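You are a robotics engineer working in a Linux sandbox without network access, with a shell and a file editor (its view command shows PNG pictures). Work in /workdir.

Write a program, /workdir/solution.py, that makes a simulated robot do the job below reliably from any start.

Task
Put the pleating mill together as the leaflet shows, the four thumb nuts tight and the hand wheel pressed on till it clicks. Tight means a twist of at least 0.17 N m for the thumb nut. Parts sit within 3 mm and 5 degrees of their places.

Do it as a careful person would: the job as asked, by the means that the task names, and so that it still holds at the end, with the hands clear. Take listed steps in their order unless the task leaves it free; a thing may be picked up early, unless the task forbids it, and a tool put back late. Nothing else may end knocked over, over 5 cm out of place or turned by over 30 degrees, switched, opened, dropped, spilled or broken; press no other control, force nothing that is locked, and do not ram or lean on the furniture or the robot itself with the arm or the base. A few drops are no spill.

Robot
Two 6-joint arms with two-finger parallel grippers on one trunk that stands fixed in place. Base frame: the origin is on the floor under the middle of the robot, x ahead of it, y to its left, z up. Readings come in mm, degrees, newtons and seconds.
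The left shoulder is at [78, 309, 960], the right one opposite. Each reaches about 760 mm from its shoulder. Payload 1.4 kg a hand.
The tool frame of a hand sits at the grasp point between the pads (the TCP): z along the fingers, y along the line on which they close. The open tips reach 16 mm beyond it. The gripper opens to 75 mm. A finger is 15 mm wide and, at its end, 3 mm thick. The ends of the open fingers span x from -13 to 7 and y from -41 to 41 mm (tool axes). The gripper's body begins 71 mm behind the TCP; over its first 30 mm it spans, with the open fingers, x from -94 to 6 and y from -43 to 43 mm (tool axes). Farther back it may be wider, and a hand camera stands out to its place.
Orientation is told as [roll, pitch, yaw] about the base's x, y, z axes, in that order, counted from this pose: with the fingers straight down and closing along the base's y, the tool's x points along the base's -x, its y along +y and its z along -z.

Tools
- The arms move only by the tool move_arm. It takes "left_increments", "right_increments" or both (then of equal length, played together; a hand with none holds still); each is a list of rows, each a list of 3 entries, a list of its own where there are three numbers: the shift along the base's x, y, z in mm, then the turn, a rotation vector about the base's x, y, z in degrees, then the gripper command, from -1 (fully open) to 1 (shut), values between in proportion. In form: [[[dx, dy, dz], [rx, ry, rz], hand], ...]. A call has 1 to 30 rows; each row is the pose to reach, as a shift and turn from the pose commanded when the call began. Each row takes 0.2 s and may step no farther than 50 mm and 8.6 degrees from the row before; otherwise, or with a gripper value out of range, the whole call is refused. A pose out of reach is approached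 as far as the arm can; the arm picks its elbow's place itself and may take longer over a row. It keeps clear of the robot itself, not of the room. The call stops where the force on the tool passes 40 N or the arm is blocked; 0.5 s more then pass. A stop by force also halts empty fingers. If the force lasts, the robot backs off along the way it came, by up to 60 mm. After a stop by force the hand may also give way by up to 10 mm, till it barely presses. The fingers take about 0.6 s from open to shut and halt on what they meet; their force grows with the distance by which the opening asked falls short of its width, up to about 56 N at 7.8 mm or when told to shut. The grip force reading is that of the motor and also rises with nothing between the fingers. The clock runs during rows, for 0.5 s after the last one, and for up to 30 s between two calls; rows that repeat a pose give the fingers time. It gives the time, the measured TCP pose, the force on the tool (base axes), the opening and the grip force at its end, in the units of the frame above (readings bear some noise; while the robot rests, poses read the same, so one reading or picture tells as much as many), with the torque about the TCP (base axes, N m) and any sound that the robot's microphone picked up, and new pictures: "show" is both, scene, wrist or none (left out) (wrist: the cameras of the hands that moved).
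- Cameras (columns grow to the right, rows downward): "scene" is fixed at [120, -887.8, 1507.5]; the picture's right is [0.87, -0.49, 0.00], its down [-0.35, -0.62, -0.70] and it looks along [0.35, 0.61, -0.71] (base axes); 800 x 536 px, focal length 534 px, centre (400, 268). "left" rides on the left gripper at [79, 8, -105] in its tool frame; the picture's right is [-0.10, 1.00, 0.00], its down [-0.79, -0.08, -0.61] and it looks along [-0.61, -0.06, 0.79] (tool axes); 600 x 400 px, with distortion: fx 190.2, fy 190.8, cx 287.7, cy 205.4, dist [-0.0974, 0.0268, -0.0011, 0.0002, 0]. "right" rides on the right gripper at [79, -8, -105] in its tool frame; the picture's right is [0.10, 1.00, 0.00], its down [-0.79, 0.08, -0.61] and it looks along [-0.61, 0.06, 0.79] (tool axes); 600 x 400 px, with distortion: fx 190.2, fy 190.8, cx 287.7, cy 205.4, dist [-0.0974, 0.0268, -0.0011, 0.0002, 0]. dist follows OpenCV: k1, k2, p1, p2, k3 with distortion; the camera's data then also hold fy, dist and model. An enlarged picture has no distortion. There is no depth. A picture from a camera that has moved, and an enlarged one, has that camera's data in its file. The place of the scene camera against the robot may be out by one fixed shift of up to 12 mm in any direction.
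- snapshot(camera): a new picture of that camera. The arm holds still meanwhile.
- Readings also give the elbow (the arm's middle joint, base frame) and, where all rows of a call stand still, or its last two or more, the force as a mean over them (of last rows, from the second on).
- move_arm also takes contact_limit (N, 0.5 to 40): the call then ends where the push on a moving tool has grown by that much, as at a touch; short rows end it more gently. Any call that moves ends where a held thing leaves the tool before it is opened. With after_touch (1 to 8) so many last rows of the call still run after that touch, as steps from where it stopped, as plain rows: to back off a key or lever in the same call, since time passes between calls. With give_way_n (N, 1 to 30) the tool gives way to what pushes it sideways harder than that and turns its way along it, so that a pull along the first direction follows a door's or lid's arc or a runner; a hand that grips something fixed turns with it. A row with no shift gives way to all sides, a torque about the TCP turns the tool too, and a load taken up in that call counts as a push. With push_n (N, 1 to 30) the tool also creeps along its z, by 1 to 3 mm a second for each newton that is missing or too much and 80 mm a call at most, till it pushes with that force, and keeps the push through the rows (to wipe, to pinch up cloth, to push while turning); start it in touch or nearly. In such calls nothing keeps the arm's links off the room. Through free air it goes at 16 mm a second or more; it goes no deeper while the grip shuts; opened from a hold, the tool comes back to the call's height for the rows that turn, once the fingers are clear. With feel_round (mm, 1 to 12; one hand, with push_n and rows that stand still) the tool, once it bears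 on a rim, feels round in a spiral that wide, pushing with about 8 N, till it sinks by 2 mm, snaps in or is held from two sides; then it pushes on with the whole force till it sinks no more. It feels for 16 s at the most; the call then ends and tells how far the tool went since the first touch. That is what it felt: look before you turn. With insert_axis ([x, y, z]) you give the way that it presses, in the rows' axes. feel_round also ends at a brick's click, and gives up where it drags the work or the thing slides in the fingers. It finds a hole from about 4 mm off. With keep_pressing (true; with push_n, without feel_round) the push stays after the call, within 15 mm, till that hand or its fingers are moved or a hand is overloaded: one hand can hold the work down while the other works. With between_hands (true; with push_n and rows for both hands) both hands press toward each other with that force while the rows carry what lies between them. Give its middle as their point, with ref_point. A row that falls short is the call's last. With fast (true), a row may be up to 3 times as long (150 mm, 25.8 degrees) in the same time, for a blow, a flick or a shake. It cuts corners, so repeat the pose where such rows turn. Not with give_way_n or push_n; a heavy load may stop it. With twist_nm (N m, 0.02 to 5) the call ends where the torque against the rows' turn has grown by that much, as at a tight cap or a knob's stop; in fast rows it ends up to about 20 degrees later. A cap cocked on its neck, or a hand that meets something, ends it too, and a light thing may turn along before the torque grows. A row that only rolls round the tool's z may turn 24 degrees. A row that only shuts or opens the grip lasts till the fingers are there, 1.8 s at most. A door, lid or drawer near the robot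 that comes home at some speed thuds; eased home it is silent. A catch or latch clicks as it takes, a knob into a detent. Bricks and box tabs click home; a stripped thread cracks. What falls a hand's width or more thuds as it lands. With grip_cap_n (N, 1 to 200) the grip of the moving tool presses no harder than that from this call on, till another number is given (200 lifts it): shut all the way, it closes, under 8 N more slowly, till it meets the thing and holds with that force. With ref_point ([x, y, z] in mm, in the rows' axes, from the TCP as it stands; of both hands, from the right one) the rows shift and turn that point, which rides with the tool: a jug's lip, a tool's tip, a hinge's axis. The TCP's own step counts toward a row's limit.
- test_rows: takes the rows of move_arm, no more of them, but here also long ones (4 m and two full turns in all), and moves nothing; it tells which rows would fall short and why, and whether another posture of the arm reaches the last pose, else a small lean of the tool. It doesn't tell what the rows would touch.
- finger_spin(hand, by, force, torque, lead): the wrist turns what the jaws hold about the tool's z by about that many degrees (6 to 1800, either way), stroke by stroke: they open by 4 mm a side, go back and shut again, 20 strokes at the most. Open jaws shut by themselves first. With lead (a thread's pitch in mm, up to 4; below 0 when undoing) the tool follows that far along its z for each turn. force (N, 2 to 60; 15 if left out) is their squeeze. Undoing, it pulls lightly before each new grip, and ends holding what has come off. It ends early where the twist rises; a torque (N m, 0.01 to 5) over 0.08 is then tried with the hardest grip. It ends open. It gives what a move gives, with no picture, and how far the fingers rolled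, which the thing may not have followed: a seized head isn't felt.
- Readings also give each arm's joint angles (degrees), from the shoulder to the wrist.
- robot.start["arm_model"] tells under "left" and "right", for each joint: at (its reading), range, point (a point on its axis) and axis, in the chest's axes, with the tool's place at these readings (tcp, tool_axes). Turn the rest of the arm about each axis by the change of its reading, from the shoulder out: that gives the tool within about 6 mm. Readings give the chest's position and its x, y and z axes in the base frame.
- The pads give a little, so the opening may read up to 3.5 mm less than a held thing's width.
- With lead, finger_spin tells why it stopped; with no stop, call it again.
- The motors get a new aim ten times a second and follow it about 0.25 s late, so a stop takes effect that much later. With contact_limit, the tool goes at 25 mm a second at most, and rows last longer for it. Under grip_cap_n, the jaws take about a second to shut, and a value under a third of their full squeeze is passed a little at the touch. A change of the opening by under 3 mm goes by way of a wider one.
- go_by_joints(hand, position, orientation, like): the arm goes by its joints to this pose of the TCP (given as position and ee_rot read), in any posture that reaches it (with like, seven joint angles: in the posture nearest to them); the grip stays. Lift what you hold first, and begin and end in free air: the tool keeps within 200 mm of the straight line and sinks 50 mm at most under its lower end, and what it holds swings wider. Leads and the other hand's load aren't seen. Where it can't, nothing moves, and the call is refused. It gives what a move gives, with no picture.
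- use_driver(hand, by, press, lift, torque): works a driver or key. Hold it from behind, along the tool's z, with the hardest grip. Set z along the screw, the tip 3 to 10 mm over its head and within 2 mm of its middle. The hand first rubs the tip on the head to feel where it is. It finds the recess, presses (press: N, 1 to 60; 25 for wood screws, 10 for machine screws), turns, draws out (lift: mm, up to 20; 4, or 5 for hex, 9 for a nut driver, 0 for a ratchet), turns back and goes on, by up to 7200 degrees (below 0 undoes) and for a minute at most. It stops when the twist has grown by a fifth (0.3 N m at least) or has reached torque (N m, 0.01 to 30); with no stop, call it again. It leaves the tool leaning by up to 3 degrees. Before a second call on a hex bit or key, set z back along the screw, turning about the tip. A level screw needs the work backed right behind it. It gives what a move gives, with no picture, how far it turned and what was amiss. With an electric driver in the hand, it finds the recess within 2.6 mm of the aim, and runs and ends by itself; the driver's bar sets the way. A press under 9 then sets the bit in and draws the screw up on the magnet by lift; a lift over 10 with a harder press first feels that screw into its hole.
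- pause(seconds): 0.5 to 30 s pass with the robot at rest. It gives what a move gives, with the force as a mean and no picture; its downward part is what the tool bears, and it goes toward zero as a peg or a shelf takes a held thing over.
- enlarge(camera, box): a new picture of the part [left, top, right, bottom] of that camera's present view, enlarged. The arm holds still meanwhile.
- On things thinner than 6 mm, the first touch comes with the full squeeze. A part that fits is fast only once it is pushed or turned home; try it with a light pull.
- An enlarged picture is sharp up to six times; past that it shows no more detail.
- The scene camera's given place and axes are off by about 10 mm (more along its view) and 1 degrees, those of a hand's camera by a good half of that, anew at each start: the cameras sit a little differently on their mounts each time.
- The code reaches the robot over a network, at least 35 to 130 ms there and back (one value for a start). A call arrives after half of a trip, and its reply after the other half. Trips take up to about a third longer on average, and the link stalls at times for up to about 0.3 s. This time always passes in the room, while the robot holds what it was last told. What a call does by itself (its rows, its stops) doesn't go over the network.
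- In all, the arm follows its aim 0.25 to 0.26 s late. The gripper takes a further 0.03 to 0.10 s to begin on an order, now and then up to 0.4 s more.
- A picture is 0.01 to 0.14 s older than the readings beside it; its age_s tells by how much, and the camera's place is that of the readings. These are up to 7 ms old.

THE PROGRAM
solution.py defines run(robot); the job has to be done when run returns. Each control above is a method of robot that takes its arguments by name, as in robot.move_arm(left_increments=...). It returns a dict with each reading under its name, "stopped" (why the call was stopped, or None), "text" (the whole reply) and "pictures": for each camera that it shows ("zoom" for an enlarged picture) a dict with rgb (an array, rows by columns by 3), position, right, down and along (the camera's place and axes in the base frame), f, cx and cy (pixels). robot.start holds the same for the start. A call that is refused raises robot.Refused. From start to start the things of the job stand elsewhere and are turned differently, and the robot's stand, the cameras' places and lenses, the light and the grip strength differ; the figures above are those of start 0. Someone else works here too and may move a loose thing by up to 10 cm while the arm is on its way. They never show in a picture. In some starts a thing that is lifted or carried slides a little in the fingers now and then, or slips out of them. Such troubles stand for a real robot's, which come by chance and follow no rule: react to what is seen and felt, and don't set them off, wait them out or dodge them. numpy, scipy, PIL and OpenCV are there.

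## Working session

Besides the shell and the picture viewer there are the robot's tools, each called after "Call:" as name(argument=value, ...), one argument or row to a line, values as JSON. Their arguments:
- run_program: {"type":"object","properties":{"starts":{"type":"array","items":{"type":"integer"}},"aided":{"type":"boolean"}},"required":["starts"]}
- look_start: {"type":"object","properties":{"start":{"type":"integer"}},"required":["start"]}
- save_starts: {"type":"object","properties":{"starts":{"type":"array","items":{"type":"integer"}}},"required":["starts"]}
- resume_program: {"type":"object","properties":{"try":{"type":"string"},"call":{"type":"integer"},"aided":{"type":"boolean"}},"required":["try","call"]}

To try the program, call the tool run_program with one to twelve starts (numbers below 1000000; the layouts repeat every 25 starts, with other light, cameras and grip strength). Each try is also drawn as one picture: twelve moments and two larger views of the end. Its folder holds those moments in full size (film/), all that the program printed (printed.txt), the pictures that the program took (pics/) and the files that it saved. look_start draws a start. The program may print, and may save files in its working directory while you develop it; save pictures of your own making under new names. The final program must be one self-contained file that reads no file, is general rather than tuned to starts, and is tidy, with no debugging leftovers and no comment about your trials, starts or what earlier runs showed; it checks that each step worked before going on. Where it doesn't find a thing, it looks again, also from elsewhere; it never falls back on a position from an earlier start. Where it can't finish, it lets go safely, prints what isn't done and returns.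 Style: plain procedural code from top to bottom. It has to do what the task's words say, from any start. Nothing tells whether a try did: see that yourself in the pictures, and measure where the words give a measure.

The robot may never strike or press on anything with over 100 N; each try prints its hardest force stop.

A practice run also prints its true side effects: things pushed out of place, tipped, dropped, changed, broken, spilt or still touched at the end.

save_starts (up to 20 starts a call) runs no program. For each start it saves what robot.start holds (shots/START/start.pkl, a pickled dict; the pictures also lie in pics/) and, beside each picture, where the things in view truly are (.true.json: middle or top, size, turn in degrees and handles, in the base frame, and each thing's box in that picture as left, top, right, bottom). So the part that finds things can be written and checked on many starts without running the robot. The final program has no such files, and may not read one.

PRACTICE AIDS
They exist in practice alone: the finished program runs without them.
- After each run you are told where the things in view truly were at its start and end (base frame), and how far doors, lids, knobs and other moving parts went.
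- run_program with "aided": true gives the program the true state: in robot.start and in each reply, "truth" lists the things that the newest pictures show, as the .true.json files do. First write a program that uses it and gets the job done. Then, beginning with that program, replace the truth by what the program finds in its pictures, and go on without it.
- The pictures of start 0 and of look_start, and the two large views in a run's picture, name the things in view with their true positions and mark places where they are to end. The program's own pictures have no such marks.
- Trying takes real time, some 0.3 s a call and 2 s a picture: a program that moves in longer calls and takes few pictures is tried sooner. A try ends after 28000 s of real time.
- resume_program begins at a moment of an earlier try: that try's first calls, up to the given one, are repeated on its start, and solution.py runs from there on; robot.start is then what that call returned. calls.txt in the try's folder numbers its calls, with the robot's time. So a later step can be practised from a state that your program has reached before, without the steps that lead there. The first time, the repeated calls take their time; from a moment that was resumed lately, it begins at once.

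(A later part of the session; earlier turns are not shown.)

```bash
cd /workdir; cat src/j_fastening.py; cat src/b_arms.py
```

```text
# ---------------------------------------------------------------- the nuts and the wheel
# The arms do not reach every post with the fingers upright, so the leaning hand swings round the nut's axis.

NUT_TRAVEL, NUT_PITCH, NUT_OPENING, TIGHT = 6.2, 1.25, 37.0, 0.17


def stroke_of(hand, nut, grasp):
    """The longest stroke that the hand can make round the nut: the grasp in its middle, and how far it goes to either side."""
    tools = np.array([nut @ pose(R=rz(yaw)) @ grasp for yaw in range(0, 360, 4)])
    clear = headroom(tools - pose([0, 0, NUT_TRAVEL]) + np.eye(4), hand_points(hand, NUT_OPENING), height_maps(others_than()))[0] > -2
    strokes = runs_back(clear & (room_to_move(hand, tools) > 8))
    half = 2.0 * (strokes.max() - 1)
    return pose(R=rz(4 * strokes.argmax() - half)) @ grasp, half


def swing_round(hand, nut, grasp, yaw, pace=7.8, sink=0, **options):
    """Swings the hand round the nut's axis till the grasp is turned by yaw."""
    start = yaw_of(aimed_pose(hand) @ inv(grasp))
    path = [shifted(nut, [0, 0, -sink]) @ pose(R=rz(start + (yaw - start) * share)) @ grasp
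            for share in eased(int(abs(yaw - start) / pace) + 1, 3 if pace < 8 else 4)]
    return follow(hand, path, fast=pace > 8, **options)


def start_nut(hand, seat):
    """Sets the held nut on the tip of its post and gives it a first stroke. Gives the mill's pose as it appears, or None.

    Depth shows poorly in a picture: the nut is on the post if it lies on the same ray, or comes to rest at one place twice."""
    held, tip, rests = arms[hand]['held'], shifted(seat, [0, 0, NUT_TRAVEL]), [np.zeros(3)]
    mill = approach(hand, shifted(tip, [0, 0, 12]))
    for x, y in AIMS[:1] + AIMS:
        mill = None if mill is None or place_for(hand, tip) is None else line_up(hand, shifted(tip, [x, y, 5]), mill)
        if mill is None:
            return None
        lower(hand, mill @ tip, -4.5, 2.2)
        mill = sight(hand, mill)
        if mill is None:
            return None
        miss = offset(mill @ tip, tool_pose(hand) @ held['grip'])
        ray = unit((inv(mill @ tip) @ tool_pose(hand) @ camera_mount(hand))[:3, 3])
        aside = norm(np.cross(miss[:3] - rests, ray))
        rests.append(miss[:3])
        say('ON', miss, aside)  # dev
        if (aside[0] < 1.35 or aside.min() < 0.6) and norm(miss[:3]) < 3.7 and norm(miss[3:5]) < 4:
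            nut = pose((mill @ tip)[:3, 3])
            grasp, half = stroke_of(hand, nut, inv(nut) @ mill @ tip @ inv(held['grip']))
            swing_round(hand, nut, grasp, -half, sink=5, trust=0)
            follow(hand, [nut @ pose(R=rz(-half)) @ grasp] * 2)
            return mill
    return None


def screw_down(hand, thing, seat, grasp, mill):
    """Turns the nut stroke by stroke till it is down and, gripped anew, stands up to twice the twist that counts as tight."""
    nut, height, unseen, firm = pose((mill @ seat)[:3, 3]), NUT_TRAVEL, 0, False
    grasp, half = stroke_of(hand, shifted(nut, [0, 0, height]), grasp)
    advance = NUT_PITCH * half / 180
    say('stroke', half)  # dev
    for stroke in range(int((NUT_TRAVEL + 4) / max(advance, 0.15))):
        set_opening(hand, NUT_OPENING)
        arms[hand]['told'] = None
        swing_round(hand, shifted(nut, [0, 0, height]), grasp, half, 15)
        if stroke < 2 or stroke % 4 == 1 or unseen or firm:
            mill, miss, share = place_in_mill(hand, thing, mill)
            unseen = (unseen + 1) * (share < 0.18)
            nut, height = pose((mill @ seat)[:3, 3]), height if unseen else miss[2]
        if unseen > 1:
            return False
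        place = shifted(nut, [0, 0, height]) @ pose(R=rz(half)) @ grasp
        say('ready', offset(place, tool_pose(hand)))  # dev
        follow(hand, [place] * 2, trust=0)
        set_opening(hand, 12)
        if opening_of(hand) < 17:
            unseen = 1
            continue
        pace = 3 if firm else 7.8 if stroke < 2 or height < advance + 0.5 else 15
        stopped = swing_round(hand, shifted(nut, [0, 0, height]), grasp, -half, pace, sink=2, trust=0, twist_nm=2 * TIGHT)
        turned = half - yaw_of(tool_pose(hand) @ inv(grasp))
        say('turned', height, turned, job['reply'][hand + '_wrist_torque'], job['reply'][hand + '_grasp_force'], opening_of(hand))  # dev
        height -= NUT_PITCH * turned / 360
        if firm and stopped and turned < 20 and height < 1.5:
            return True
        firm = bool(stopped)
    return False


def put_nut_on(hand, seat, grasp):
    """Starts the held nut on its post and screws it down."""
    thing = arms[hand]['held']
    mill = start_nut(hand, seat)
    if mill is None:
        return False
    arms[hand]['held'] = None
    tight = screw_down(hand, thing, seat, grasp, mill)
    let_go(hand, NUT_OPENING, 'loose')
    _, miss, share = place_in_mill(hand, thing, mill)
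    thing.update(T=job['mill'] @ shifted(seat, [0, 0, miss[2]]), state='placed' if tight or miss[2] < NUT_TRAVEL - 1 else 'loose')
    if not tight and share < 0.18:
        forget(thing)
    return tight


def push_wheel(hand, wheel, force, lean):
    """Pushes the held wheel along its axis while leaning it a little."""
    grip = arms[hand]['held']['grip']
    if follow(hand, [pose(wheel[:3, 3], turn(lean) @ wheel[:3, :3]) @ inv(grip)] * 3, trust=0, load=(-force * wheel[:3, 1], grip[:3, 3])):
        arms[hand]['load'] = NO_LOAD


def press_wheel_on(hand, seat):
    """Slides the held wheel onto the stub and presses, harder and then rocking it, till it clicks."""
    held, entry, out = arms[hand]['held'], ENTRIES['hand wheel'][0], -job['mill'][:3, 1]
    mill = approach(hand, shifted(seat, [0, -entry - 12, 7]))
    for z, x in 1.4 * np.array(AIMS[:1] + AIMS):
        mill = None if mill is None or place_for(hand, seat) is None else line_up(hand, shifted(seat, [x, -entry - 4, z]), mill, out)
        if mill is None:
            break
        move(hand, [shifted(aimed_pose(hand), -out * (entry + 4))], 2.2, trust=0)
        mill = sight(hand, mill)
        if mill is None:
            break
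        miss = offset(mill @ seat, tool_pose(hand) @ held['grip'])
        say('WHEEL', miss, job['reply'][hand + '_force'])  # dev
        if miss[1] < 3 - entry or norm(miss[::2]) > 3:
            continue
        wheel, job['heard'] = shifted(tool_pose(hand) @ held['grip'], out * miss[1]), ''
        leans = [angle * np.array(axis) for angle in (3, 6) for axis in ([1, 0, 0], [0, 0, 1], [-1, 0, 0], [0, 0, -1])]
        for force, lean in [(force, np.zeros(3)) for force in (3, 5, 7, 9)] + [(force, lean) for force in (9, 12) for lean in leans]:
            push_wheel(hand, wheel, force, lean)
            clicked = 'snap' in job['heard'] or 'click' in job['heard']
            say('press', force, lean, offset(mill @ seat, tool_pose(hand) @ held['grip']), job['reply'][hand + '_force'], job['heard'])  # dev
            if clicked:
                break
        push_wheel(hand, wheel, norm(arms[hand]['load'][0]) / 2, np.zeros(3))
        push_wheel(hand, wheel, 0, np.zeros(3))
        if clicked:
            let_go(hand, held['opening'], 'held')
            place_in_mill(hand, held, mill)  # dev
            held.update(T=job['mill'] @ seat, state='placed')
            return 'pop' not in job['heard']
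    move(hand, [shifted(tool_pose(hand), out * (entry + 8))], 4)
    return False
# ---------------------------------------------------------------- the arms
# The readings come from the motors. The true pose differs from them by joint offsets, a sag under gravity
# and a shift, which are found from pictures; all poses below are true ones unless they are called read.
# An arm's errors are 6 offsets, 4 sags, 6 for its camera's mount and the tool's 3 in the home posture.

HANDS = ('right', 'left')
SIDE = {'left': 1, 'right': -1}
LIMITS = np.array([[-148, 173], [-88, 118], [2, 175], [-88, 88], [2, 178], [-118, 118]], float)
DOWN = np.diag([-1.0, 1.0, -1.0])
WRIST_TO_TCP = np.array([44, 0, 166.3])
UPPER_ARM, FOREARM, FOREARM_BEND = 264.0, np.hypot(245, 60), np.degrees(np.arctan2(60, 245))
FRICTION_LAG = np.array([0.11, 0.27, 0.12, 0.17, 0.1, 0.1])
STIFFNESS = np.array([80, 80, 80, 10, 10, 10.0])
NO_LOAD = (np.zeros(3), np.zeros(3))
FULL_OPENING = 75.0
HOME = np.array([0, 8, 95, 77, 90, 0.0])

job = {}
arms = {}


def tool_turn(yaw, tilt, lean=0.0):
    """Fingers down, then tilted forward about the line on which they close, leaned along it, and yawed."""
    return rz(yaw) @ rx(lean) @ ry(-tilt) @ DOWN


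def arm_axis(hand):
    return np.array([60.0, 300.0 * SIDE[hand], 960.0])


def bearing(hand, p):
    d = np.asarray(p)[:2] - arm_axis(hand)[:2]
    return np.degrees(np.arctan2(d[1], d[0]))


def chain(hand, q):
    """The tool's pose at these joint angles, and the moments of the arm's weight about joints 2 to 5."""
    s, first = SIDE[hand], rz(-SIDE[hand] * q[0])
    shoulder = arm_axis(hand) + 20 * first[:, 0]
    elbow = shoulder + first @ ry(q[1]) @ [0, 0, UPPER_ARM]
    knuckle = elbow + first @ ry(q[1] + q[2] - 90) @ [245, 0, 60]
    link = first @ ry(q[1] + q[2] + q[3] - 180)
    wrist = knuckle - 74 * link[:, 2]
    R = link @ rx(s * (q[4] - 90)) @ rz(s * q[5]) @ DOWN
    points, masses = np.array([shoulder, elbow, knuckle, wrist, wrist + 60 * R[:, 2]]), np.array([0, 1.15, 0.7, 0.5, 0.8])
    levers = [masses[k + 1:] @ (points[k + 1:] - points[k]) for k in range(4)]
    axes = [first[:, 1]] * 3 + [s * link[:, 0]]
    moments = [(lever[0] * axis[1] - lever[1] * axis[0]) / 100 for lever, axis in zip(levers, axes)]
    return pose(wrist + R @ WRIST_TO_TCP, R), np.array([0] + moments + [0])


def joints_for(hand, T):
    """The joint angles for one pose or a stack of them, and by how much the arm could stretch farther."""
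    s, R = SIDE[hand], T[..., :3, :3]
    wrist = T[..., :3, 3] - R @ WRIST_TO_TCP - arm_axis(hand)
    yaw = np.arctan2(wrist[..., 1], wrist[..., 0])
    c, n, M = np.cos(yaw)[..., None], np.sin(yaw)[..., None], R @ DOWN
    ahead, aside, up = c * M[..., 0, :] + n * M[..., 1, :], c * M[..., 1, :] - n * M[..., 0, :], M[..., 2, :]
    pitch = np.arctan2(ahead[..., 2], up[..., 2])
    out, high = norm(wrist[..., :2]) - 20 + 74 * np.sin(pitch), wrist[..., 2] + 74 * np.cos(pitch)
    stretch = np.hypot(out, high)
    fold = np.arccos(np.clip((stretch ** 2 - UPPER_ARM ** 2 - FOREARM ** 2) / (2 * UPPER_ARM * FOREARM), -1, 1))
    rise = np.arctan2(out, high) - np.arctan2(FOREARM * np.sin(fold), UPPER_ARM + FOREARM * np.cos(fold))
    angles = [-s * yaw, rise, fold, pitch - rise - fold, -s * np.arcsin(np.clip(aside[..., 2], -1, 1)),
              s * np.arctan2(aside[..., 0], aside[..., 1])]
    q = np.degrees(np.stack(angles, -1)) + [0, 0, FOREARM_BEND, 180 - FOREARM_BEND, 90, 0]
    return q, UPPER_ARM + FOREARM - stretch


def bent(hand, q, errors):
    return q + errors[:6] + np.r_[0, errors[6:10], 0] * chain(hand, q)[1]


def shift_of(hand, errors):
    return errors[16:] + chain(hand, HOME)[0][:3, 3] - chain(hand, bent(hand, HOME, errors))[0][:3, 3]


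def true_pose(hand, q):
    """Where the tool is when the motors read q."""
    return shifted(chain(hand, bent(hand, q, arms[hand]['errors']))[0], arms[hand]['shift'])


def motor_joints(hand, T):
    errors = arms[hand]['errors']
    q = joints_for(hand, shifted(T, -arms[hand]['shift']))[0]
    guess = 2 * q - bent(hand, q, errors)
    return guess + q - bent(hand, guess, errors)


def room_to_move(hand, T):
    """At least 0 where the arm reaches the pose or poses T with something to spare, in mm and degrees."""
    room = np.inf
    for shift, offsets in ((np.zeros(3), 0), (arms[hand]['shift'], arms[hand]['errors'][:6])):
        q, slack = joints_for(hand, T - pose(shift) + np.eye(4))
        spare = np.minimum(q - offsets - LIMITS[:, 0], LIMITS[:, 1] - q + offsets).min(-1)
        room = np.minimum(room, np.minimum(2 * (spare - 4), slack - 4))
    return room


def read_pose(hand, reply):
    turned = Rotation.from_euler('xyz', reply[hand + '_ee_rot'], degrees=True).as_matrix()
    return pose(reply[hand + '_position'], turned @ DOWN)


def picture_pose(picture):
    u, _, v = np.linalg.svd(np.c_[picture['right'], picture['down'], picture['along']])
    return pose(picture['position'], u @ v)


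def note(reply):
    """Keeps the newest readings."""
    job['reply'], job['heard'] = reply, job.get('heard', '') + str(reply.get('heard') or '')
    for hand in HANDS:
        arms[hand]['read'] = joints_for(hand, read_pose(hand, reply))[0]
    return reply.get('stopped') or ('out of reach' if 'out of reach' in reply.get('text', '') else None)


def tool_pose(hand):
    return true_pose(hand, arms[hand]['read'])


def opening_of(hand):
    return job['reply'][hand + '_grip_width']


def start_arms(robot):
    for hand in HANDS:
        lens = robot.start['pictures'][hand]
        arms[hand] = {'errors': np.zeros(19), 'shift': np.zeros(3), 'lag': np.zeros(6), 'told': None, 'opening': FULL_OPENING,
                      'load': NO_LOAD, 'held': None, 'lens': lens, 'mount': inv(read_pose(hand, robot.start)) @ picture_pose(lens)}
    job['robot'] = robot
    note(robot.start)


def between(A, B, share):
    """A pose on the way from A to B; the wrist goes straight, which keeps it within reach."""
    R = turn(turn_of(B[:3, :3] @ A[:3, :3].T) * share) @ A[:3, :3]
    a, b = apply(A, -WRIST_TO_TCP), apply(B, -WRIST_TO_TCP)
    return pose(a + (b - a) * share + R @ WRIST_TO_TCP, R)


def distance(A, B):
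    return norm(A[:3, 3] - B[:3, 3]), norm(turn_of(A[:3, :3] @ B[:3, :3].T))


def eased(count, ramp):
    """Shares of a way, row by row, that start and end softly so that the arm does not swing."""
    return np.cumsum(np.convolve(np.ones(count), np.ones(ramp))) / (count * ramp)


def straight(A, B, step=42.0, swing=7.0):
    """Rows from A to B."""
    length, angle = distance(A, B)
    count, pace = int(max(length / step, angle / swing)) + 1, max(length, 4 * angle)
    ramp = 5 if pace / count > 15 and pace > 50 else 3 if pace / count > 6 else 1
    return [between(A, B, share) for share in eased(count, ramp)]


def grip_value(opening):
    return float(np.clip(1 - 2 * opening / FULL_OPENING, -1, 1))


def aim_for(hand, q):
    """What the arm has to be told so that it comes to the joint angles q despite friction and its load.

    The load is a force in the base's axes and the point in the tool's frame on which it acts."""
    force, point = arms[hand]['load']
    if force.any():
        here, *there = [apply(chain(hand, q + change)[0], point) for change in np.eye(7, 6, -1) * np.degrees(0.001)]
        q = q - np.degrees((there - here) @ force / STIFFNESS)
    return chain(hand, q + FRICTION_LAG * arms[hand]['lag'])[0]


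def follow(hand, path, opening=None, trust=1.0, load=None, **options):
    """Takes the tool through the poses, one in each row; gives the reason if it was stopped.

    The next move counts from where the arm has come to rest (trust 1), from what it was told (trust 0, if
    something may hold it up) or from in between."""
    arm = arms[hand]
    joints = arm['read'] if arm['told'] is None else arm['told']
    aims, openings = [aim_for(hand, joints)], [None]
    arm.update(told=None, load=load or arm['load'])
    for T, width in zip(path, np.broadcast_to(arm['opening'] if opening is None else opening, len(path))):
        q = motor_joints(hand, T)
        arm['lag'], joints = np.clip(arm['lag'] + (q - joints) / 0.04, -1, 1), q
        last, aim = aims[-1], aim_for(hand, q)
        count = int(np.max(np.divide(distance(last, aim), [48, 8.3])) / (3 if options.get('fast') else 1)) + 1
        aims += [between(last, aim, (k + 1) / count) for k in range(count)]
        openings += [width] * count
    for first in range(0, len(aims) - 1, 30):
        start, rows = aims[first], []
        for T, arm['opening'] in zip(aims[first + 1:first + 31], openings[first + 1:]):
            rows.append([(T[:3, 3] - start[:3, 3]).tolist(), turn_of(T[:3, :3] @ start[:3, :3].T).tolist(), grip_value(arm['opening'])])
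        stopped = note(job['robot'].move_arm(**{hand + '_increments': rows}, show='none', **options))
        if stopped:
            say('STOPPED', stopped)  # dev
            return stopped
    arm['told'] = joints + trust * (arm['read'] - joints) if trust < 1 else None
    return None


def aimed_pose(hand):
    return tool_pose(hand) if arms[hand]['told'] is None else true_pose(hand, arms[hand]['told'])


def move(hand, poses, step=42.0, swing=7.0, **options):
    """Goes straight from pose to pose."""
    poses = [aimed_pose(hand)] + list(poses)
    return follow(hand, [T for A, B in zip(poses[:-1], poses[1:]) for T in straight(A, B, step, swing)], **options)


def set_opening(hand, opening, **options):
    arms[hand]['opening'] = opening
    rows = [[[0, 0, 0], [0, 0, 0], grip_value(opening)]]
    return note(job['robot'].move_arm(**{hand + '_increments': rows}, show='none', **options))


def wait(seconds):
    note(job['robot'].pause(seconds=seconds))
```

```bash
cd /workdir; cat src/i_handling.py
```

```text
# ---------------------------------------------------------------- picking up and putting down

WEIGHTS = {'steel roller': 3.0, 'brass roller': 3.3, 'cheek': 1.4, 'pressure bar': 1.0, 'top plate': 1.0, 'feed block': 0.7}
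UP = np.array([0, 0, 1.0])
AIMS = [(0, 0), (0.8, 0), (-0.7, 0), (0.4, 0.8), (0.4, -0.8), (1.5, 0), (-1.4, 0), (0, 1.5), (0, -1.5)]


def miss_of(hand, T, out=UP):
    """How far the tool, or the underside of what it holds, is aside of the line along out on which it would be with the tool at T."""
    held, points = arms[hand]['held'], np.zeros((1, 3))
    if held is not None:
        corners = SHAPES[held['kind']]['corners']
        points = apply(held['grip'], corners * [0.7, 0.7, 0])
    return norm(np.cross(apply(tool_pose(hand), points) - apply(T, points), out)).max()


def come_down(hand, T, tolerance, out=UP):
    """Comes to T from above and always from the same side, so that friction and play act alike each time.

    The joints stick and slip, so it tries till the readings are near enough."""
    above = shifted(raised(hand, T, 7), out * [7, 7, 0])
    above = chain(hand, joints_for(hand, above)[0] + np.array([0.55, 0, 0, 0, 0.5, 0.5]) * out[2])[0]
    for attempt in range(6):
        path = straight(aimed_pose(hand), above) + [between(above, T, share) for share in [0, *eased(3, 2)]]
        stopped, along = follow(hand, path, trust=1 / (attempt + 1.3)), (tool_pose(hand) - T)[:3, 3] @ out
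        say('  down', (tool_pose(hand) - T)[:3, 3], miss_of(hand, T, out))  # dev
        if stopped or miss_of(hand, T, out) < tolerance * (1 + 0.15 * attempt) and abs(along) < max(1.8 + 0.3 * attempt, tolerance / 2):
            break
    arms[hand]['told'] = None
    return stopped


def sink(hand, height, pace, **options):
    """Goes straight down from there till the tool is at this height."""
    T = aimed_pose(hand)
    return move(hand, [shifted(T, [0, 0, height - T[2, 3]])], pace, trust=0, **options)


def let_arm_rest(hand):
    if room_to_move(hand, tool_pose(hand)) < 45:
        wait(0.7)


def forget(thing):
    say('forget', thing['kind'], thing['T'][:3, 3])  # dev
    job['last seen'] = thing['T'][:3, 3]
    job['things'] = [other for other in job['things'] if other is not thing]


def recheck(view, thing, reach):
    """Brings a loose part's pose up to date, or forgets the part if it is gone. Gives how far it lay from where it was expected."""
    others, before = solids(others_than(thing)), thing['T']
    if share_in_sight(view, SHAPES[thing['kind']], before, others) < 0.5:
        return 0
    T, score = search_near(view, thing['kind'], before, others, reach)
    say('recheck', thing['kind'], offset(before, T), score, np.array(job['why']))  # dev
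    if score < (0.23 if reach > 6 else 0.12):
        forget(thing)
        return np.inf
    thing['T'] = T
    return norm(corners_of(thing) - apply(before, SHAPES[thing['kind']]['corners'])).max()


def is_clear(hand, T, opening, things, floor=TABLE):
    return room_to_move(hand, T) > -3 and headroom(T, hand_points(hand, opening), height_maps(things), floor=floor)[0, 0] > -1


def way_out(T):
    """The steepest direction along the pads."""
    return unit(np.array([0, 0, 1]) - T[2, 1] * T[:3, 1])


def is_holding(hand):
    held = arms[hand]['held']
    return held is not None and max(held['width'] - 5, 0.7) < opening_of(hand) < held['width'] + 4


def held_solid(hand):
    held = arms[hand]['held']
    return SHAPES[held['kind']], tool_pose(hand) @ held['grip']


def held_pose(view, held, reach):
    """How the part sits between the pads, sought within reach of where it was, and the share of its edges seen there."""
    shape, tool, others = SHAPES[held['kind']], view['tool'], solids(others_than())
    T, R = tool @ held['grip'], np.kron(np.eye(2), held['grip'][:3, :3])
    swivel = 0.0 if held['kind'] == 'hand wheel' and reach < 5 else 1.0
    spread = [reach, 0.4, reach, 1, 0.2 + 1.3 * reach * swivel, 1] if reach else [0.7, 0.2, 0.7, 0.3, 0.1 + swivel, 0.3]
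    if reach:
        poses = [tool @ pose([0, 0, 6], ry(angle)) @ pose([0, 0, -6]) @ held['grip'] for angle in span(0.37 * reach ** 2 * swivel, 3)]
        T, _ = best_match(view, shape, poses, grid(span(reach, 1.0), [0], span(reach, 1.0)) @ tool[:3, :3].T, others, slack=3)
    T, share, _ = fit_shape([view], shape, T, R.T @ np.diag(1 / np.square(spread)) @ R, others, (7, 6, 5, 4, 3, 2.5, 2, 2), tool @ held['grip'])
    say('held', reach, offset(inv(held['grip']), inv(T) @ tool), share)  # dev
    return inv(tool) @ T, share


def fit_held(hand, view):
    """Brings the held part's place in the hand up to date, and tells whether it was seen.

    It is sought farther off if it fits worse than before; the more it would have swivelled, the better it has to fit there."""
    held = arms[hand]['held']
    grip, share = held_pose(view, held, 0 if held['share'] else 4)
    for reach, usual in ((4, 0.8), (10, 0.7)):
        if share < max(usual * held['share'], 0.3):
            other, better = held_pose(view, held, reach)
            if better > share + max(0.06, 0.012 * distance(other, held['grip'])[1]):
                grip, share = other, better
    if share > 0.2:
        held.update(grip=grip, share=max(share, 0.9 * held['share']))
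    return share > 0.2


def look_at_held(hand):
    shape, T = held_solid(hand)
    return look_at(hand, arms[hand]['held']['kind'], T, 8)


def pick(plan):
    """Takes up the part as planned. Gives False where things are not as expected, so that it is planned anew."""
    hand, thing, opening = plan['hand'], plan['thing'], plan['openings'][0]
    relative = inv(thing['T']) @ plan['tools'][0]
    if travel(hand, raised(hand, plan['tools'][0], 50), opening):
        return False
    let_arm_rest(hand)
    view = look_at(hand, thing['kind'], thing['T'], 40)
    if recheck(view, thing, 12) > 14:
        return False
    for other in others_than(thing):
        if other['state'] == 'loose' and norm(other['T'][:2, 3] - thing['T'][:2, 3]) < 70:
            recheck(view, other, 12)
    T = thing['T'] @ relative
    if not is_clear(hand, T, opening, others_than(thing), min(TABLE, corners_of(thing)[:, 2].min())):
        return False
    near = shifted(T, 10 * way_out(T))
    above = inv(thing['T']) @ raised(hand, near, max(corners_of(thing)[:, 2].max() + 19 - near[2, 3], 1))
    near = inv(thing['T']) @ near
    if come_down(hand, thing['T'] @ above, 9) or recheck(look_at(hand, thing['kind'], thing['T']), thing, 4) > 6:
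        return False
    if miss_of(hand, thing['T'] @ above) > 0.9 and come_down(hand, thing['T'] @ above, 0.9):
        return False
    T = thing['T'] @ relative
    stopped = move(hand, [thing['T'] @ near, T], 6)
    say('at grasp', offset(T, tool_pose(hand)), job['reply'][hand + '_force'])  # dev
    if not stopped:
        set_opening(hand, plan['width'] - 11)
        grip = inv(plan['grasp']) if plan.get('askew') else inv(tool_pose(hand)) @ T @ inv(plan['grasp'])
        grip = pose(grip[:3, 3] * [1, 0, 1] + inv(plan['grasp'])[:3, 3] * [0, 1, 0], plan['grasp'][:3, :3].T)
        arms[hand]['held'] = thing
        thing.update(state='held', grip=grip, planned=grip, width=plan['width'], share=0)
        say('shut', opening_of(hand), job['reply'][hand + '_grasp_force'])  # dev
    if stopped or not is_holding(hand):
        let_go(hand, opening, 'loose')
        return False
    T, weight = tool_pose(hand), np.array([0, 0, -WEIGHTS.get(thing['kind'], 0.0)])
    follow(hand, [T] + straight(T, raised(hand, T, 28), 9), load=(weight, apply(grip, SHAPES[thing['kind']]['corners'].mean(0))))
    say('lifted', (tool_pose(hand) - T)[:3, 3])  # dev
    return is_holding(hand) and fit_held(hand, look_at_held(hand))


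def let_go(hand, opening, state):
    """Opens the fingers and takes them up and away."""
    thing, T = arms[hand]['held'], tool_pose(hand)
    if thing is not None:
        thing.update(T=T @ thing['grip'], state=state)
    arms[hand]['held'] = None
    follow(hand, [T] * 3, [arms[hand]['opening'], opening, opening], load=NO_LOAD)
    say('opened', (tool_pose(hand) - T)[:3, 3])  # dev
    T = shifted(T, 12 * way_out(T))
    move(hand, [T, raised(hand, T, 25)], step=12)


def put_down(hand, T, opening):
    """Sets the held part down on the table in the pose T."""
    held = arms[hand]['held']
    if travel(hand, raised(hand, T @ inv(held['grip']), 30)) or not is_holding(hand) or not fit_held(hand, look_at_held(hand)):
        return
    goal = T @ inv(held['grip'])
    goal = shifted(goal, [0, 0, np.clip(-headroom(goal, hand_points(hand, opening), height_maps([]), floor=TABLE)[0, 0], 0, 8)])
    if room_to_move(hand, goal) < -3:
        return
    come_down(hand, shifted(goal, [0, 0, 6]), 9)
    sink(hand, goal[2, 3], 2.5)
    say('put', offset(goal, tool_pose(hand)))  # dev
    let_go(hand, opening, 'loose')
    held.update(T=settled(held['kind'], pose([*held['T'][:2, 3], T[2, 3]], T[:3, :3])), relays=held.get('relays', 0) + 1, shunned=[])


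def set_aside(hand):
    """Frees the hand after something went amiss: what it still holds goes onto the table, and what it has lost is forgotten."""
    held = arms[hand]['held']
    wait(1.0)
    if is_holding(hand) and fit_held(hand, look_at_held(hand)):
        grasp = inv(held['grip'])[None], np.array([held['width']]), np.zeros(1)
        sites = [table_site(held, {hand}, up) for up in [UPRIGHT] + FALLEN.get(held['kind'], [])]
        for site in [dict(pick_site(held), shunned=[])] * (held['kind'] in ON_RACK) + sites:
            plan = best_grasp(hand, grasp, [dict(site, poses=[shifted(T, [0, 0, 8]) for T in site['poses']])])
            if plan:
                put_down(hand, site['poses'][plan['choices'][0]], plan['openings'][0])
                break
    if arms[hand]['held'] is None:
        return
    if is_holding(hand):
        x, y = free_places(held, {hand})[0]
        T = pose([x, y, TABLE], tool_turn(bearing(hand, [x, y]), 20))
        travel(hand, shifted(T, [0, 0, 2 - headroom(T, load_points(hand), height_maps([]))[0, 0]]))
    else:
        arms[hand]['load'] = NO_LOAD
    let_go(hand, min(held['width'] + 14, FULL_OPENING), 'loose')
    forget(held)


def hover(plan):
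    """Takes the hand to where it sees the part that is to be pushed; gives the reason if it was stopped."""
    hand, start = plan['hand'], plan['tools'][0]
    say('PUSH', plan['thing']['kind'], hand, plan['shift'], start[:3, 3], tilt_of(start), room_to_move(hand, start), plan['cost'])  # dev
    stopped = travel(hand, shifted(raised(hand, start, corners_of(plan['thing'])[:, 2].max() + 34 - start[2, 3]), plan['shift']), 30)
    wait(0.7)
    return stopped


def push(plan, moved):
    """Pushes a part with the closed finger tips as planned; it has turned out to lie that far from where it was thought to."""
    hand, (start, end) = plan['hand'], (shifted(T, moved) for T in plan['tools'])
    move(hand, [raised(hand, start, corners_of(plan['thing'])[:, 2].max() + 26 - start[2, 3])], opening=0)
    come_down(hand, start, 2.5)
    move(hand, [end], 3, trust=0)
    say('pushed', (tool_pose(hand) - end)[:3, 3])  # dev
    move(hand, [shifted(end, 10 * unit(-plan['shift']))], 3)
    move(hand, [raised(hand, tool_pose(hand), 45)], 12)


def rake(kind):
    """Draws a part that cannot be gripped where it lies toward an arm. Tells whether there was a way to do so."""
    plan = cheapest(plan for thing in things_of(kind, 'loose') for hand in HANDS for plan in rake_plans(hand, thing))
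    if plan is None:
        return False
    thing, before = plan['thing'], plan['thing']['T']
    if not hover(plan) and recheck(look_at(plan['hand'], kind, before, 30), thing, 12) < 14:
        push(plan, (thing['T'] - before)[:3, 3])
        thing['T'] = shifted(thing['T'], plan['shift'])
        forget(thing)
    return True


# ---------------------------------------------------------------- putting parts into the mill

def mill_parts():
    return [(SHAPES[thing['kind']], thing['seat']) for thing in job['things'] if thing['state'] == 'placed']


def fit_mill(views, mill, others):
    """The mill's pose as it appears in these views, of which the last shows all of it, and how well it fits."""
    whole = joined([(SHAPES['base'], np.eye(4))] + mill_parts())
    for reach, step, slack in ((4, 1.0, 2), (12, 1.5, 3)):
        T, _ = best_match(views[-1], whole, [mill], grid(span(reach, step), span(reach, step), span(reach / 2, 2)), others, slack)
        T, share, _ = fit_shape(views[-1:], whole, T, [3, 3, 3, 0.6, 0.6, 0.6], others, (6, 5, 4, 3, 2, 2))
        if share > 0.35:
            break
    before = T  # dev
    others = others + [(shape, T @ seat) for shape, seat in mill_parts()]
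    T, fine, count = fit_shape(views, SHAPES['base'], T, [0.5, 0.5, 0.5, 0.2, 0.2, 0.2], others, (4, 3, 2.5, 2, 2))
    say('mill', offset(mill, T), share, offset(before, T)[:3], fine, count)  # dev
    return T if share > 0.25 else mill


def look_at_mill(hand, mill):
    return look(hand, apply(mill, SHAPES['base']['corners']), 0)


def sight(hand, mill):
    """Looks at the held part and the mill together; gives the mill's pose as it appears from here, or None if the part is not seen."""
    shape, T = held_solid(hand)
    corners = apply(T, shape['corners'])
    views = [look(hand, np.vstack([corners, corners - [0, 0, 15]]), 10), look_at_mill(hand, mill)]
    return fit_mill(views, mill, [held_solid(hand)]) if fit_held(hand, views[0]) else None


def approach(hand, place):
    """Carries the held part to this place in the mill's frame; gives the mill's pose as it appears there, or None."""
    if travel(hand, job['mill'] @ place @ inv(arms[hand]['held']['grip'])) or not is_holding(hand):
        return None
    let_arm_rest(hand)
    return sight(hand, job['mill'])


def place_for(hand, place, leeway=0):
    """This place in the mill's frame, raised within the leeway if the part has slid so that the hand would not fit there; or None."""
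    held = arms[hand]['held']
    shift, angle = distance(inv(held['grip']), inv(held['planned']))
    for height in np.arange(0, max(leeway, 1), 1.5) if shift > 1.5 or angle > 3 else ():
        if is_clear(hand, job['mill'] @ shifted(place, [0, 0, height]) @ inv(held['grip']), held['opening'], others_than()):
            return shifted(place, [0, 0, height])
    return place if shift < 4 and angle < 5 else None


def line_up(hand, place, mill, out=UP):
    """Brings the held part to this place in the mill's frame, by sight; gives the mill's pose as it appears there, or None."""
    held = arms[hand]['held']
    for _ in range(3):
        if come_down(hand, mill @ place @ inv(held['grip']), 9, out) or not is_holding(hand):
            return None
        mill = sight(hand, mill)
        if mill is None:
            return None
        goal = mill @ place @ inv(held['grip'])
        say('line up', offset(mill @ place, tool_pose(hand) @ held['grip']), miss_of(hand, goal, out))  # dev
        if miss_of(hand, goal, out) < 4:
            break
    if miss_of(hand, goal, out) > 0.9:
        come_down(hand, goal, 0.8, out)
    return mill


def lower(hand, seat, height, pace):
    """Lowers the held part to this height over its seat, unless something holds it up; gives the height that it has come to."""
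    grip, start = arms[hand]['held']['grip'], aimed_pose(hand)[2, 3]
    level = (seat @ inv(grip))[2, 3]
    for z in np.linspace(start, level + height, int(abs(start - level - height) / 36) + 2)[1:]:
        stopped = sink(hand, z, pace)
        say('lower', z - level, offset(seat, tool_pose(hand) @ grip), job['reply'][hand + '_force'])  # dev
        if stopped or tool_pose(hand)[2, 3] > z + 9:
            break
    return tool_pose(hand)[2, 3] - level


def rock_down(hand, seat, height, push, aside):
    """Rocks the held part and rubs it round a little while it is pushed down; gives the height that it has come to."""
    grip, (weight, point), T = arms[hand]['held']['grip'], arms[hand]['load'], tool_pose(hand)
    part, path = T @ grip, []
    for angle, z in zip(range(0, 1080, 60), np.minimum(np.arange(18) / 8, 1) * (seat[2, 3] + height - part[2, 3])):
        swing = min(angle / 240, 1, (1020 - angle) / 180)
        path.append(pose(part[:3, 3] + rz(0.65 * angle) @ [aside * swing, 0, z], turn(rz(angle) @ [2.5 * swing, 0, 0]) @ part[:3, :3]) @ inv(grip))
    follow(hand, path, load=(weight + [0, 0, push], point))
    follow(hand, [tool_pose(hand)] * 2, load=(weight, point))
    say('rocked', push, offset(seat, tool_pose(hand) @ grip))  # dev
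    return (tool_pose(hand) @ grip)[2, 3] - seat[2, 3]


def thread_on(hand, planned, mill):
    """Lowers the held part onto its posts or pins or into its slots, till they guide it. Gives the mill's pose as it appears, or None."""
    held = arms[hand]['held']
    for x, y in AIMS:
        place = place_for(hand, planned, ENTRIES[held['kind']][2] - 2 - (planned - held['seat'])[2, 3])
        if place is None:
            return None
        entry, guided = np.array(ENTRIES[held['kind']])[::2] - (place - held['seat'])[2, 3]
        mill = line_up(hand, shifted(place, [x, y, max(entry, 0) + 3]), mill)
        if mill is None:
            return None
        reached = lower(hand, mill @ place, max(entry - 9, -1.5), 2.2)
        if reached > max(entry - 3.5, guided, 4):
            reached = rock_down(hand, mill @ place, entry - 7, 0, 4.5)
        if reached < entry - 3.5 and entry > 7.5:
            reached = lower(hand, mill @ place, -1.5, 6)
        if max(4, guided) < reached < entry - 3.5:
            reached = rock_down(hand, mill @ place, max(reached - 20, -1.5), 2, 2)
            reached = lower(hand, mill @ place, -1.5, 6)
        if reached < max(4, guided):
            seen = sight(hand, mill)
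            miss = offset((mill if seen is None else seen) @ place, tool_pose(hand) @ held['grip'])
            say('IN', held['kind'], miss, seen is not None, (place - held['seat'])[2, 3])  # dev
            if seen is not None and norm(miss[:2]) < 3.5 and miss[2] < max(4, guided) + 2 and norm(miss[3:]) < 8:
                held['place'] = place
                return seen
        if reached < entry - 3.5:
            move(hand, [shifted(tool_pose(hand), [0, 0, max(entry, 0) + 3 - reached])], 6)
    return None


def lay_in(hand, place, mill):
    """Sets the tray's front edge down in the pocket, rubs it in between the side walls and lets go. Gives the mill's pose as it appears, or None."""
    held, edge, path = arms[hand]['held'], pose([-25, 0, 0]), [0]
    mill = None if mill is None or place_for(hand, place) is None else line_up(hand, shifted(place, [0, 0, 9]), mill)
    if mill is None:
        return None
    for aside in (4, 6, 9, 0):
        move(hand, [mill @ shifted(place, [-3, y, -3]) @ inv(held['grip']) for y in path], 2.2, trust=0)
        seen = sight(hand, mill)
        mill = mill if seen is None else seen
        miss = (inv(mill) @ tool_pose(hand) @ held['grip'] @ edge - place @ edge)[:3, 3]
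        say('lay', np.array(path), miss, offset(mill @ place, tool_pose(hand) @ held['grip'])[3:], (place @ edge)[0, 3])  # dev
        if miss[2] < 1.7:
            break
        path = [-np.copysign(aside, miss[1]), 0]
    let_go(hand, held['opening'] + 2, 'loose')
    return mill


def place_in_mill(hand, thing, mill):
    """Looks how a part that was let go lies against its seat; gives the mill's pose, the offset and how well the picture bears that out."""
    kind, shape, seat = thing['kind'], SHAPES[thing['kind']], thing['seat']
    wait(0.5)
    views = [look_at(hand, kind, mill @ seat), look_at_mill(hand, mill)]
    mill = fit_mill(views, mill, [(shape, mill @ seat)])
    others = [(SHAPES['base'], mill)] + [(other, mill @ place) for other, place in mill_parts()]
    if kind == 'tray':
        moves, spread = grid(span(13, 1.5) + 7.5, span(9, 1.5), [0]) @ mill[:3, :3].T, [4, 4, 2, 3, 3, 4]
        groups = [[nudged(mill @ seat, [0, 0, 2.5 * bool(a or b), a, b, c]) for c in (-5, 0, 5)] for a, b in grid([-5, 0, 5], [-6, 0, 6])]
        starts = [mill @ seat] + [best_match(views[0], shape, poses, moves, others, 3)[0] for poses in groups]
    else:
        out = np.array([0, -1, 0]) if kind == 'hand wheel' else UP
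        moves, spread = np.outer(np.arange(-2, ENTRIES[kind][0] + 3, 0.7), mill[:3, :3] @ out), [*0.3 + 2.7 * np.abs(out), 0.5, 0.5, 0.3]
        starts = [best_match(views[0], shape, [mill @ seat], moves, others, 3)[0]]
    T, share, count = max((fit_shape(views[:1], shape, T, spread, others, (6, 5, 4, 3, 2, 2)) for T in starts), key=lambda fit: fit[1])
    say('SITS', kind, offset(mill @ seat, T), share, count)  # dev
    return mill, offset(mill @ seat, T), share


def homing_plan(hand, tray, miss):
    """How to push the tray, which lies that far off its seat, forward and off a side wall on which it leans; or None."""
    ahead, aside, plans = max(miss[0], 0), miss[1] + 0.5 * miss[3], []
    for more in (0.5, 2, 4):
        way = job['mill'][:3, :3] @ unit(np.array([-ahead - more, -aside, 0]))
        plan = push_plan(hand, tray, way, np.hypot(ahead, miss[1]) + 5.5, tray['T'][2, 3] + 13)
        plans.append(plan and dict(plan, cost=plan['cost'] + 1.5 * more))
    return cheapest(plans)


def seat_tray(hand, place):
    """Lays the held tray into the back of its pocket and pushes it home with the finger tips, each time that two looks agree on how it lies."""
    tray, plan = arms[hand]['held'], None
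    mill = lay_in(hand, place, approach(hand, shifted(place, [0, 0, 15])))
    for attempt in range(20 * (mill is not None)):
        mill, miss, share = place_in_mill(hand, tray, mill)
        if share < 0.2 or norm(miss[:2]) < 2.8 and miss[2] < 1.7 and norm(miss[3:]) < 3.5:
            return count_as_placed(tray, share)
        found = nudged(tray['seat'], miss)
        if plan and distance(job['mill'] @ found, tray['T'])[0] < 2.5:
            push(plan, (mill @ found - tray['T'])[:3, 3])
            plan = None
            continue
        tray['T'] = job['mill'] @ found
        plan = homing_plan(hand, tray, miss)
        if plan is None or hover(plan):
            break
    return False


def insert(hand, place):
    """Threads the held part on, lets it go and sees that it sits; if it sticks, it is rocked down."""
    held = arms[hand]['held']
    kind, seat = held['kind'], held['seat']
    mill = approach(hand, shifted(place, [0, 0, max(seat[2, 3] + ENTRIES[kind][0] - place[2, 3], 0) + 10]))
    mill = None if mill is None else thread_on(hand, place, mill)
    if mill is None:
        return False
    for attempt in range(3):
        let_go(hand, held['opening'], 'held')
        mill, miss, share = place_in_mill(hand, held, mill)
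        if share < 0.2 or attempt == 2 or miss[2] < max(5.5 if 'roller' in kind else 2.2, (held['place'] - seat)[2, 3]):
            break
        T = mill @ shifted(seat, [0, 0, miss[2]]) @ inv(held['grip'])
        come_down(hand, shifted(T, 14 * way_out(T)), 1.5)
        move(hand, [T], 6)
        set_opening(hand, held['width'] - 11)
        arms[hand]['held'] = held
        say('again', offset(T, tool_pose(hand)), opening_of(hand))  # dev
        rock_down(hand, mill @ held['place'], -3, 2, 2)
    return count_as_placed(held, share)


def count_as_placed(thing, share):
    """Takes the part as placed, unless too little of it was seen in its seat and it is found on the table instead."""
    thing.update(T=job['mill'] @ thing['seat'], state='placed')
    if share < 0.2:
        forget(thing)
        survey(True, job.pop('last seen'))
        if thing['kind'] not in missing_kinds():
            return False
        job['things'].append(thing)
    return True
```

```bash
cd /workdir; for s in 16 18; do echo ==== $s; ls runs/038_start$s | head -30; grep 'PLAN thumb\|stroke\|ready\|turned' runs/038_start$s/say.txt | cut -c1-190 | awk '/PLAN|stroke/'; done; grep -n 'PLAN thumb' runs/038_start18/say.txt; tail -30 runs/038_start18/printed.txt | cut -c1-200
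```

```text
==== 16
calls.txt
film
film.png
log.pkl
pics
printed.txt
say.txt
solution.py
 882 c556 v220 PLAN thumb nut left True 14.01 23.20 [-5.48  0.   21.07] [(array([341.48, -25.01, 743.84]), 32, 31), (array([528.76,  59.64, 846.47]), 32, 36)] [43.2 31.2]
 903 c565 v223 PLAN thumb nut left True 14.01 23.20 [-5.48  0.   21.07] [(array([381.86, 102.06, 741.03]), 32, 47), (array([528.76,  59.64, 846.47]), 32, 36)] [43.2 31.2]
 941 c587 v232 stroke 72.00
1087 c672 v244 PLAN thumb nut right True 17.15 23.20 [-5.48  0.   21.07] [(array([ 344.3 , -103.43,  741.05]), 32, 37), (array([532.89, -29.  , 846.47]), 32, 28)] [43.2 31.2]
1130 c697 v253 stroke 58.00
1293 c800 v267 PLAN thumb nut right False 8.71 23.20 [ 0.   0.  18.5] [(array([468.44, -82.75, 738.5 ]), 0, 43), (array([366.7, -56. , 738.5]), 0, 44)] [43.2 35.2]
1328 c818 v271 PLAN thumb nut left True 6.02 23.20 [-0.33  0.   20.65] [(array([366.39, -55.46, 740.65]), 12, 65), (array([481.25,  61.99, 846.05]), 12, 33)] [43.2 31.2]
1340 c823 v273 PLAN thumb nut left True 6.02 23.20 [-0.33  0.   20.65] [(array([370.36, -57.3 , 744.2 ]), 12, 65), (array([481.25,  61.99, 846.05]), 12, 33)] [43.2 31.2]
1373 c844 v282 stroke 108.00
==== 18
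calls.txt
film
film.png
log.pkl
pics
printed.txt
say.txt
solution.py
 892 c581 v232 PLAN thumb nut left True 14.00 23.20 [-5.48  0.   21.07] [(array([386.12,  42.92, 741.64]), 32, 32), (array([527.85,  60.13, 846.47]), 32, 37)] [43.2 31.2]
 943 c610 v241 stroke 72.00
1085 c695 v253 PLAN thumb nut right True 18.17 23.20 [-6.4   0.   20.44] [(array([ 600.03, -146.7 ,  740.38]), 36, 45), (array([531.71, -29.43, 845.84]), 36, 28)] [43.2 31.2]
1132 c723 v262 stroke 58.00
1333 c858 v285 PLAN thumb nut left True 7.03 23.20 [-2.47  0.   20.04] [(array([ 408.88, -126.96,  740.32]), 20, 21), (array([479.  ,  60.85, 845.44]), 20, 37)] [43.2 31.2]
1381 c887 v298 stroke 100.00
1510 c954 v308 PLAN thumb nut right True 15.70 23.20 [-7.28  0.   19.76] [(array([ 672.73, -226.48,  739.71]), 40, 22), (array([482.09, -30.42, 845.16]), 40, 44)] [43.2 31.2]
1524 c960 v310 PLAN thumb nut right True 18.27 23.20 [ 7.28  0.   22.26] [(array([ 677.28, -230.76,  739.67]), 40, 15), (array([482.09, -30.42, 847.66]), 40, 43)] [43.2 31.2]
1562 c985 v319 stroke 78.00
525: 892 c581 v232 PLAN thumb nut left True 14.00 23.20 [-5.48  0.   21.07] [(array([386.12,  42.92, 741.64]), 32, 32), (array([527.85,  60.13, 846.47]), 32, 37)] [43.2 31.2]
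595:1085 c695 v253 PLAN thumb nut right True 18.17 23.20 [-6.4   0.   20.44] [(array([ 600.03, -146.7 ,  740.38]), 36, 45), (array([531.71, -29.43, 845.84]), 36, 28)] [43.2 31.2]
688:1333 c858 v285 PLAN thumb nut left True 7.03 23.20 [-2.47  0.   20.04] [(array([ 408.88, -126.96,  740.32]), 20, 21), (array([479.  ,  60.85, 845.44]), 20, 37)] [43.2 31.2]
752:1510 c954 v308 PLAN thumb nut right True 15.70 23.20 [-7.28  0.   19.76] [(array([ 672.73, -226.48,  739.71]), 40, 22), (array([482.09, -30.42, 845.16]), 40, 44)] [43.2 31.2]
756:1524 c960 v310 PLAN thumb nut right True 18.27 23.20 [ 7.28  0.   22.26] [(array([ 677.28, -230.76,  739.67]), 40, 15), (array([482.09, -30.42, 847.66]), 40, 43)] [43.2 31.2]
Not done: thumb nut, hand wheel
wall 2012 cpu 155 views 337
```

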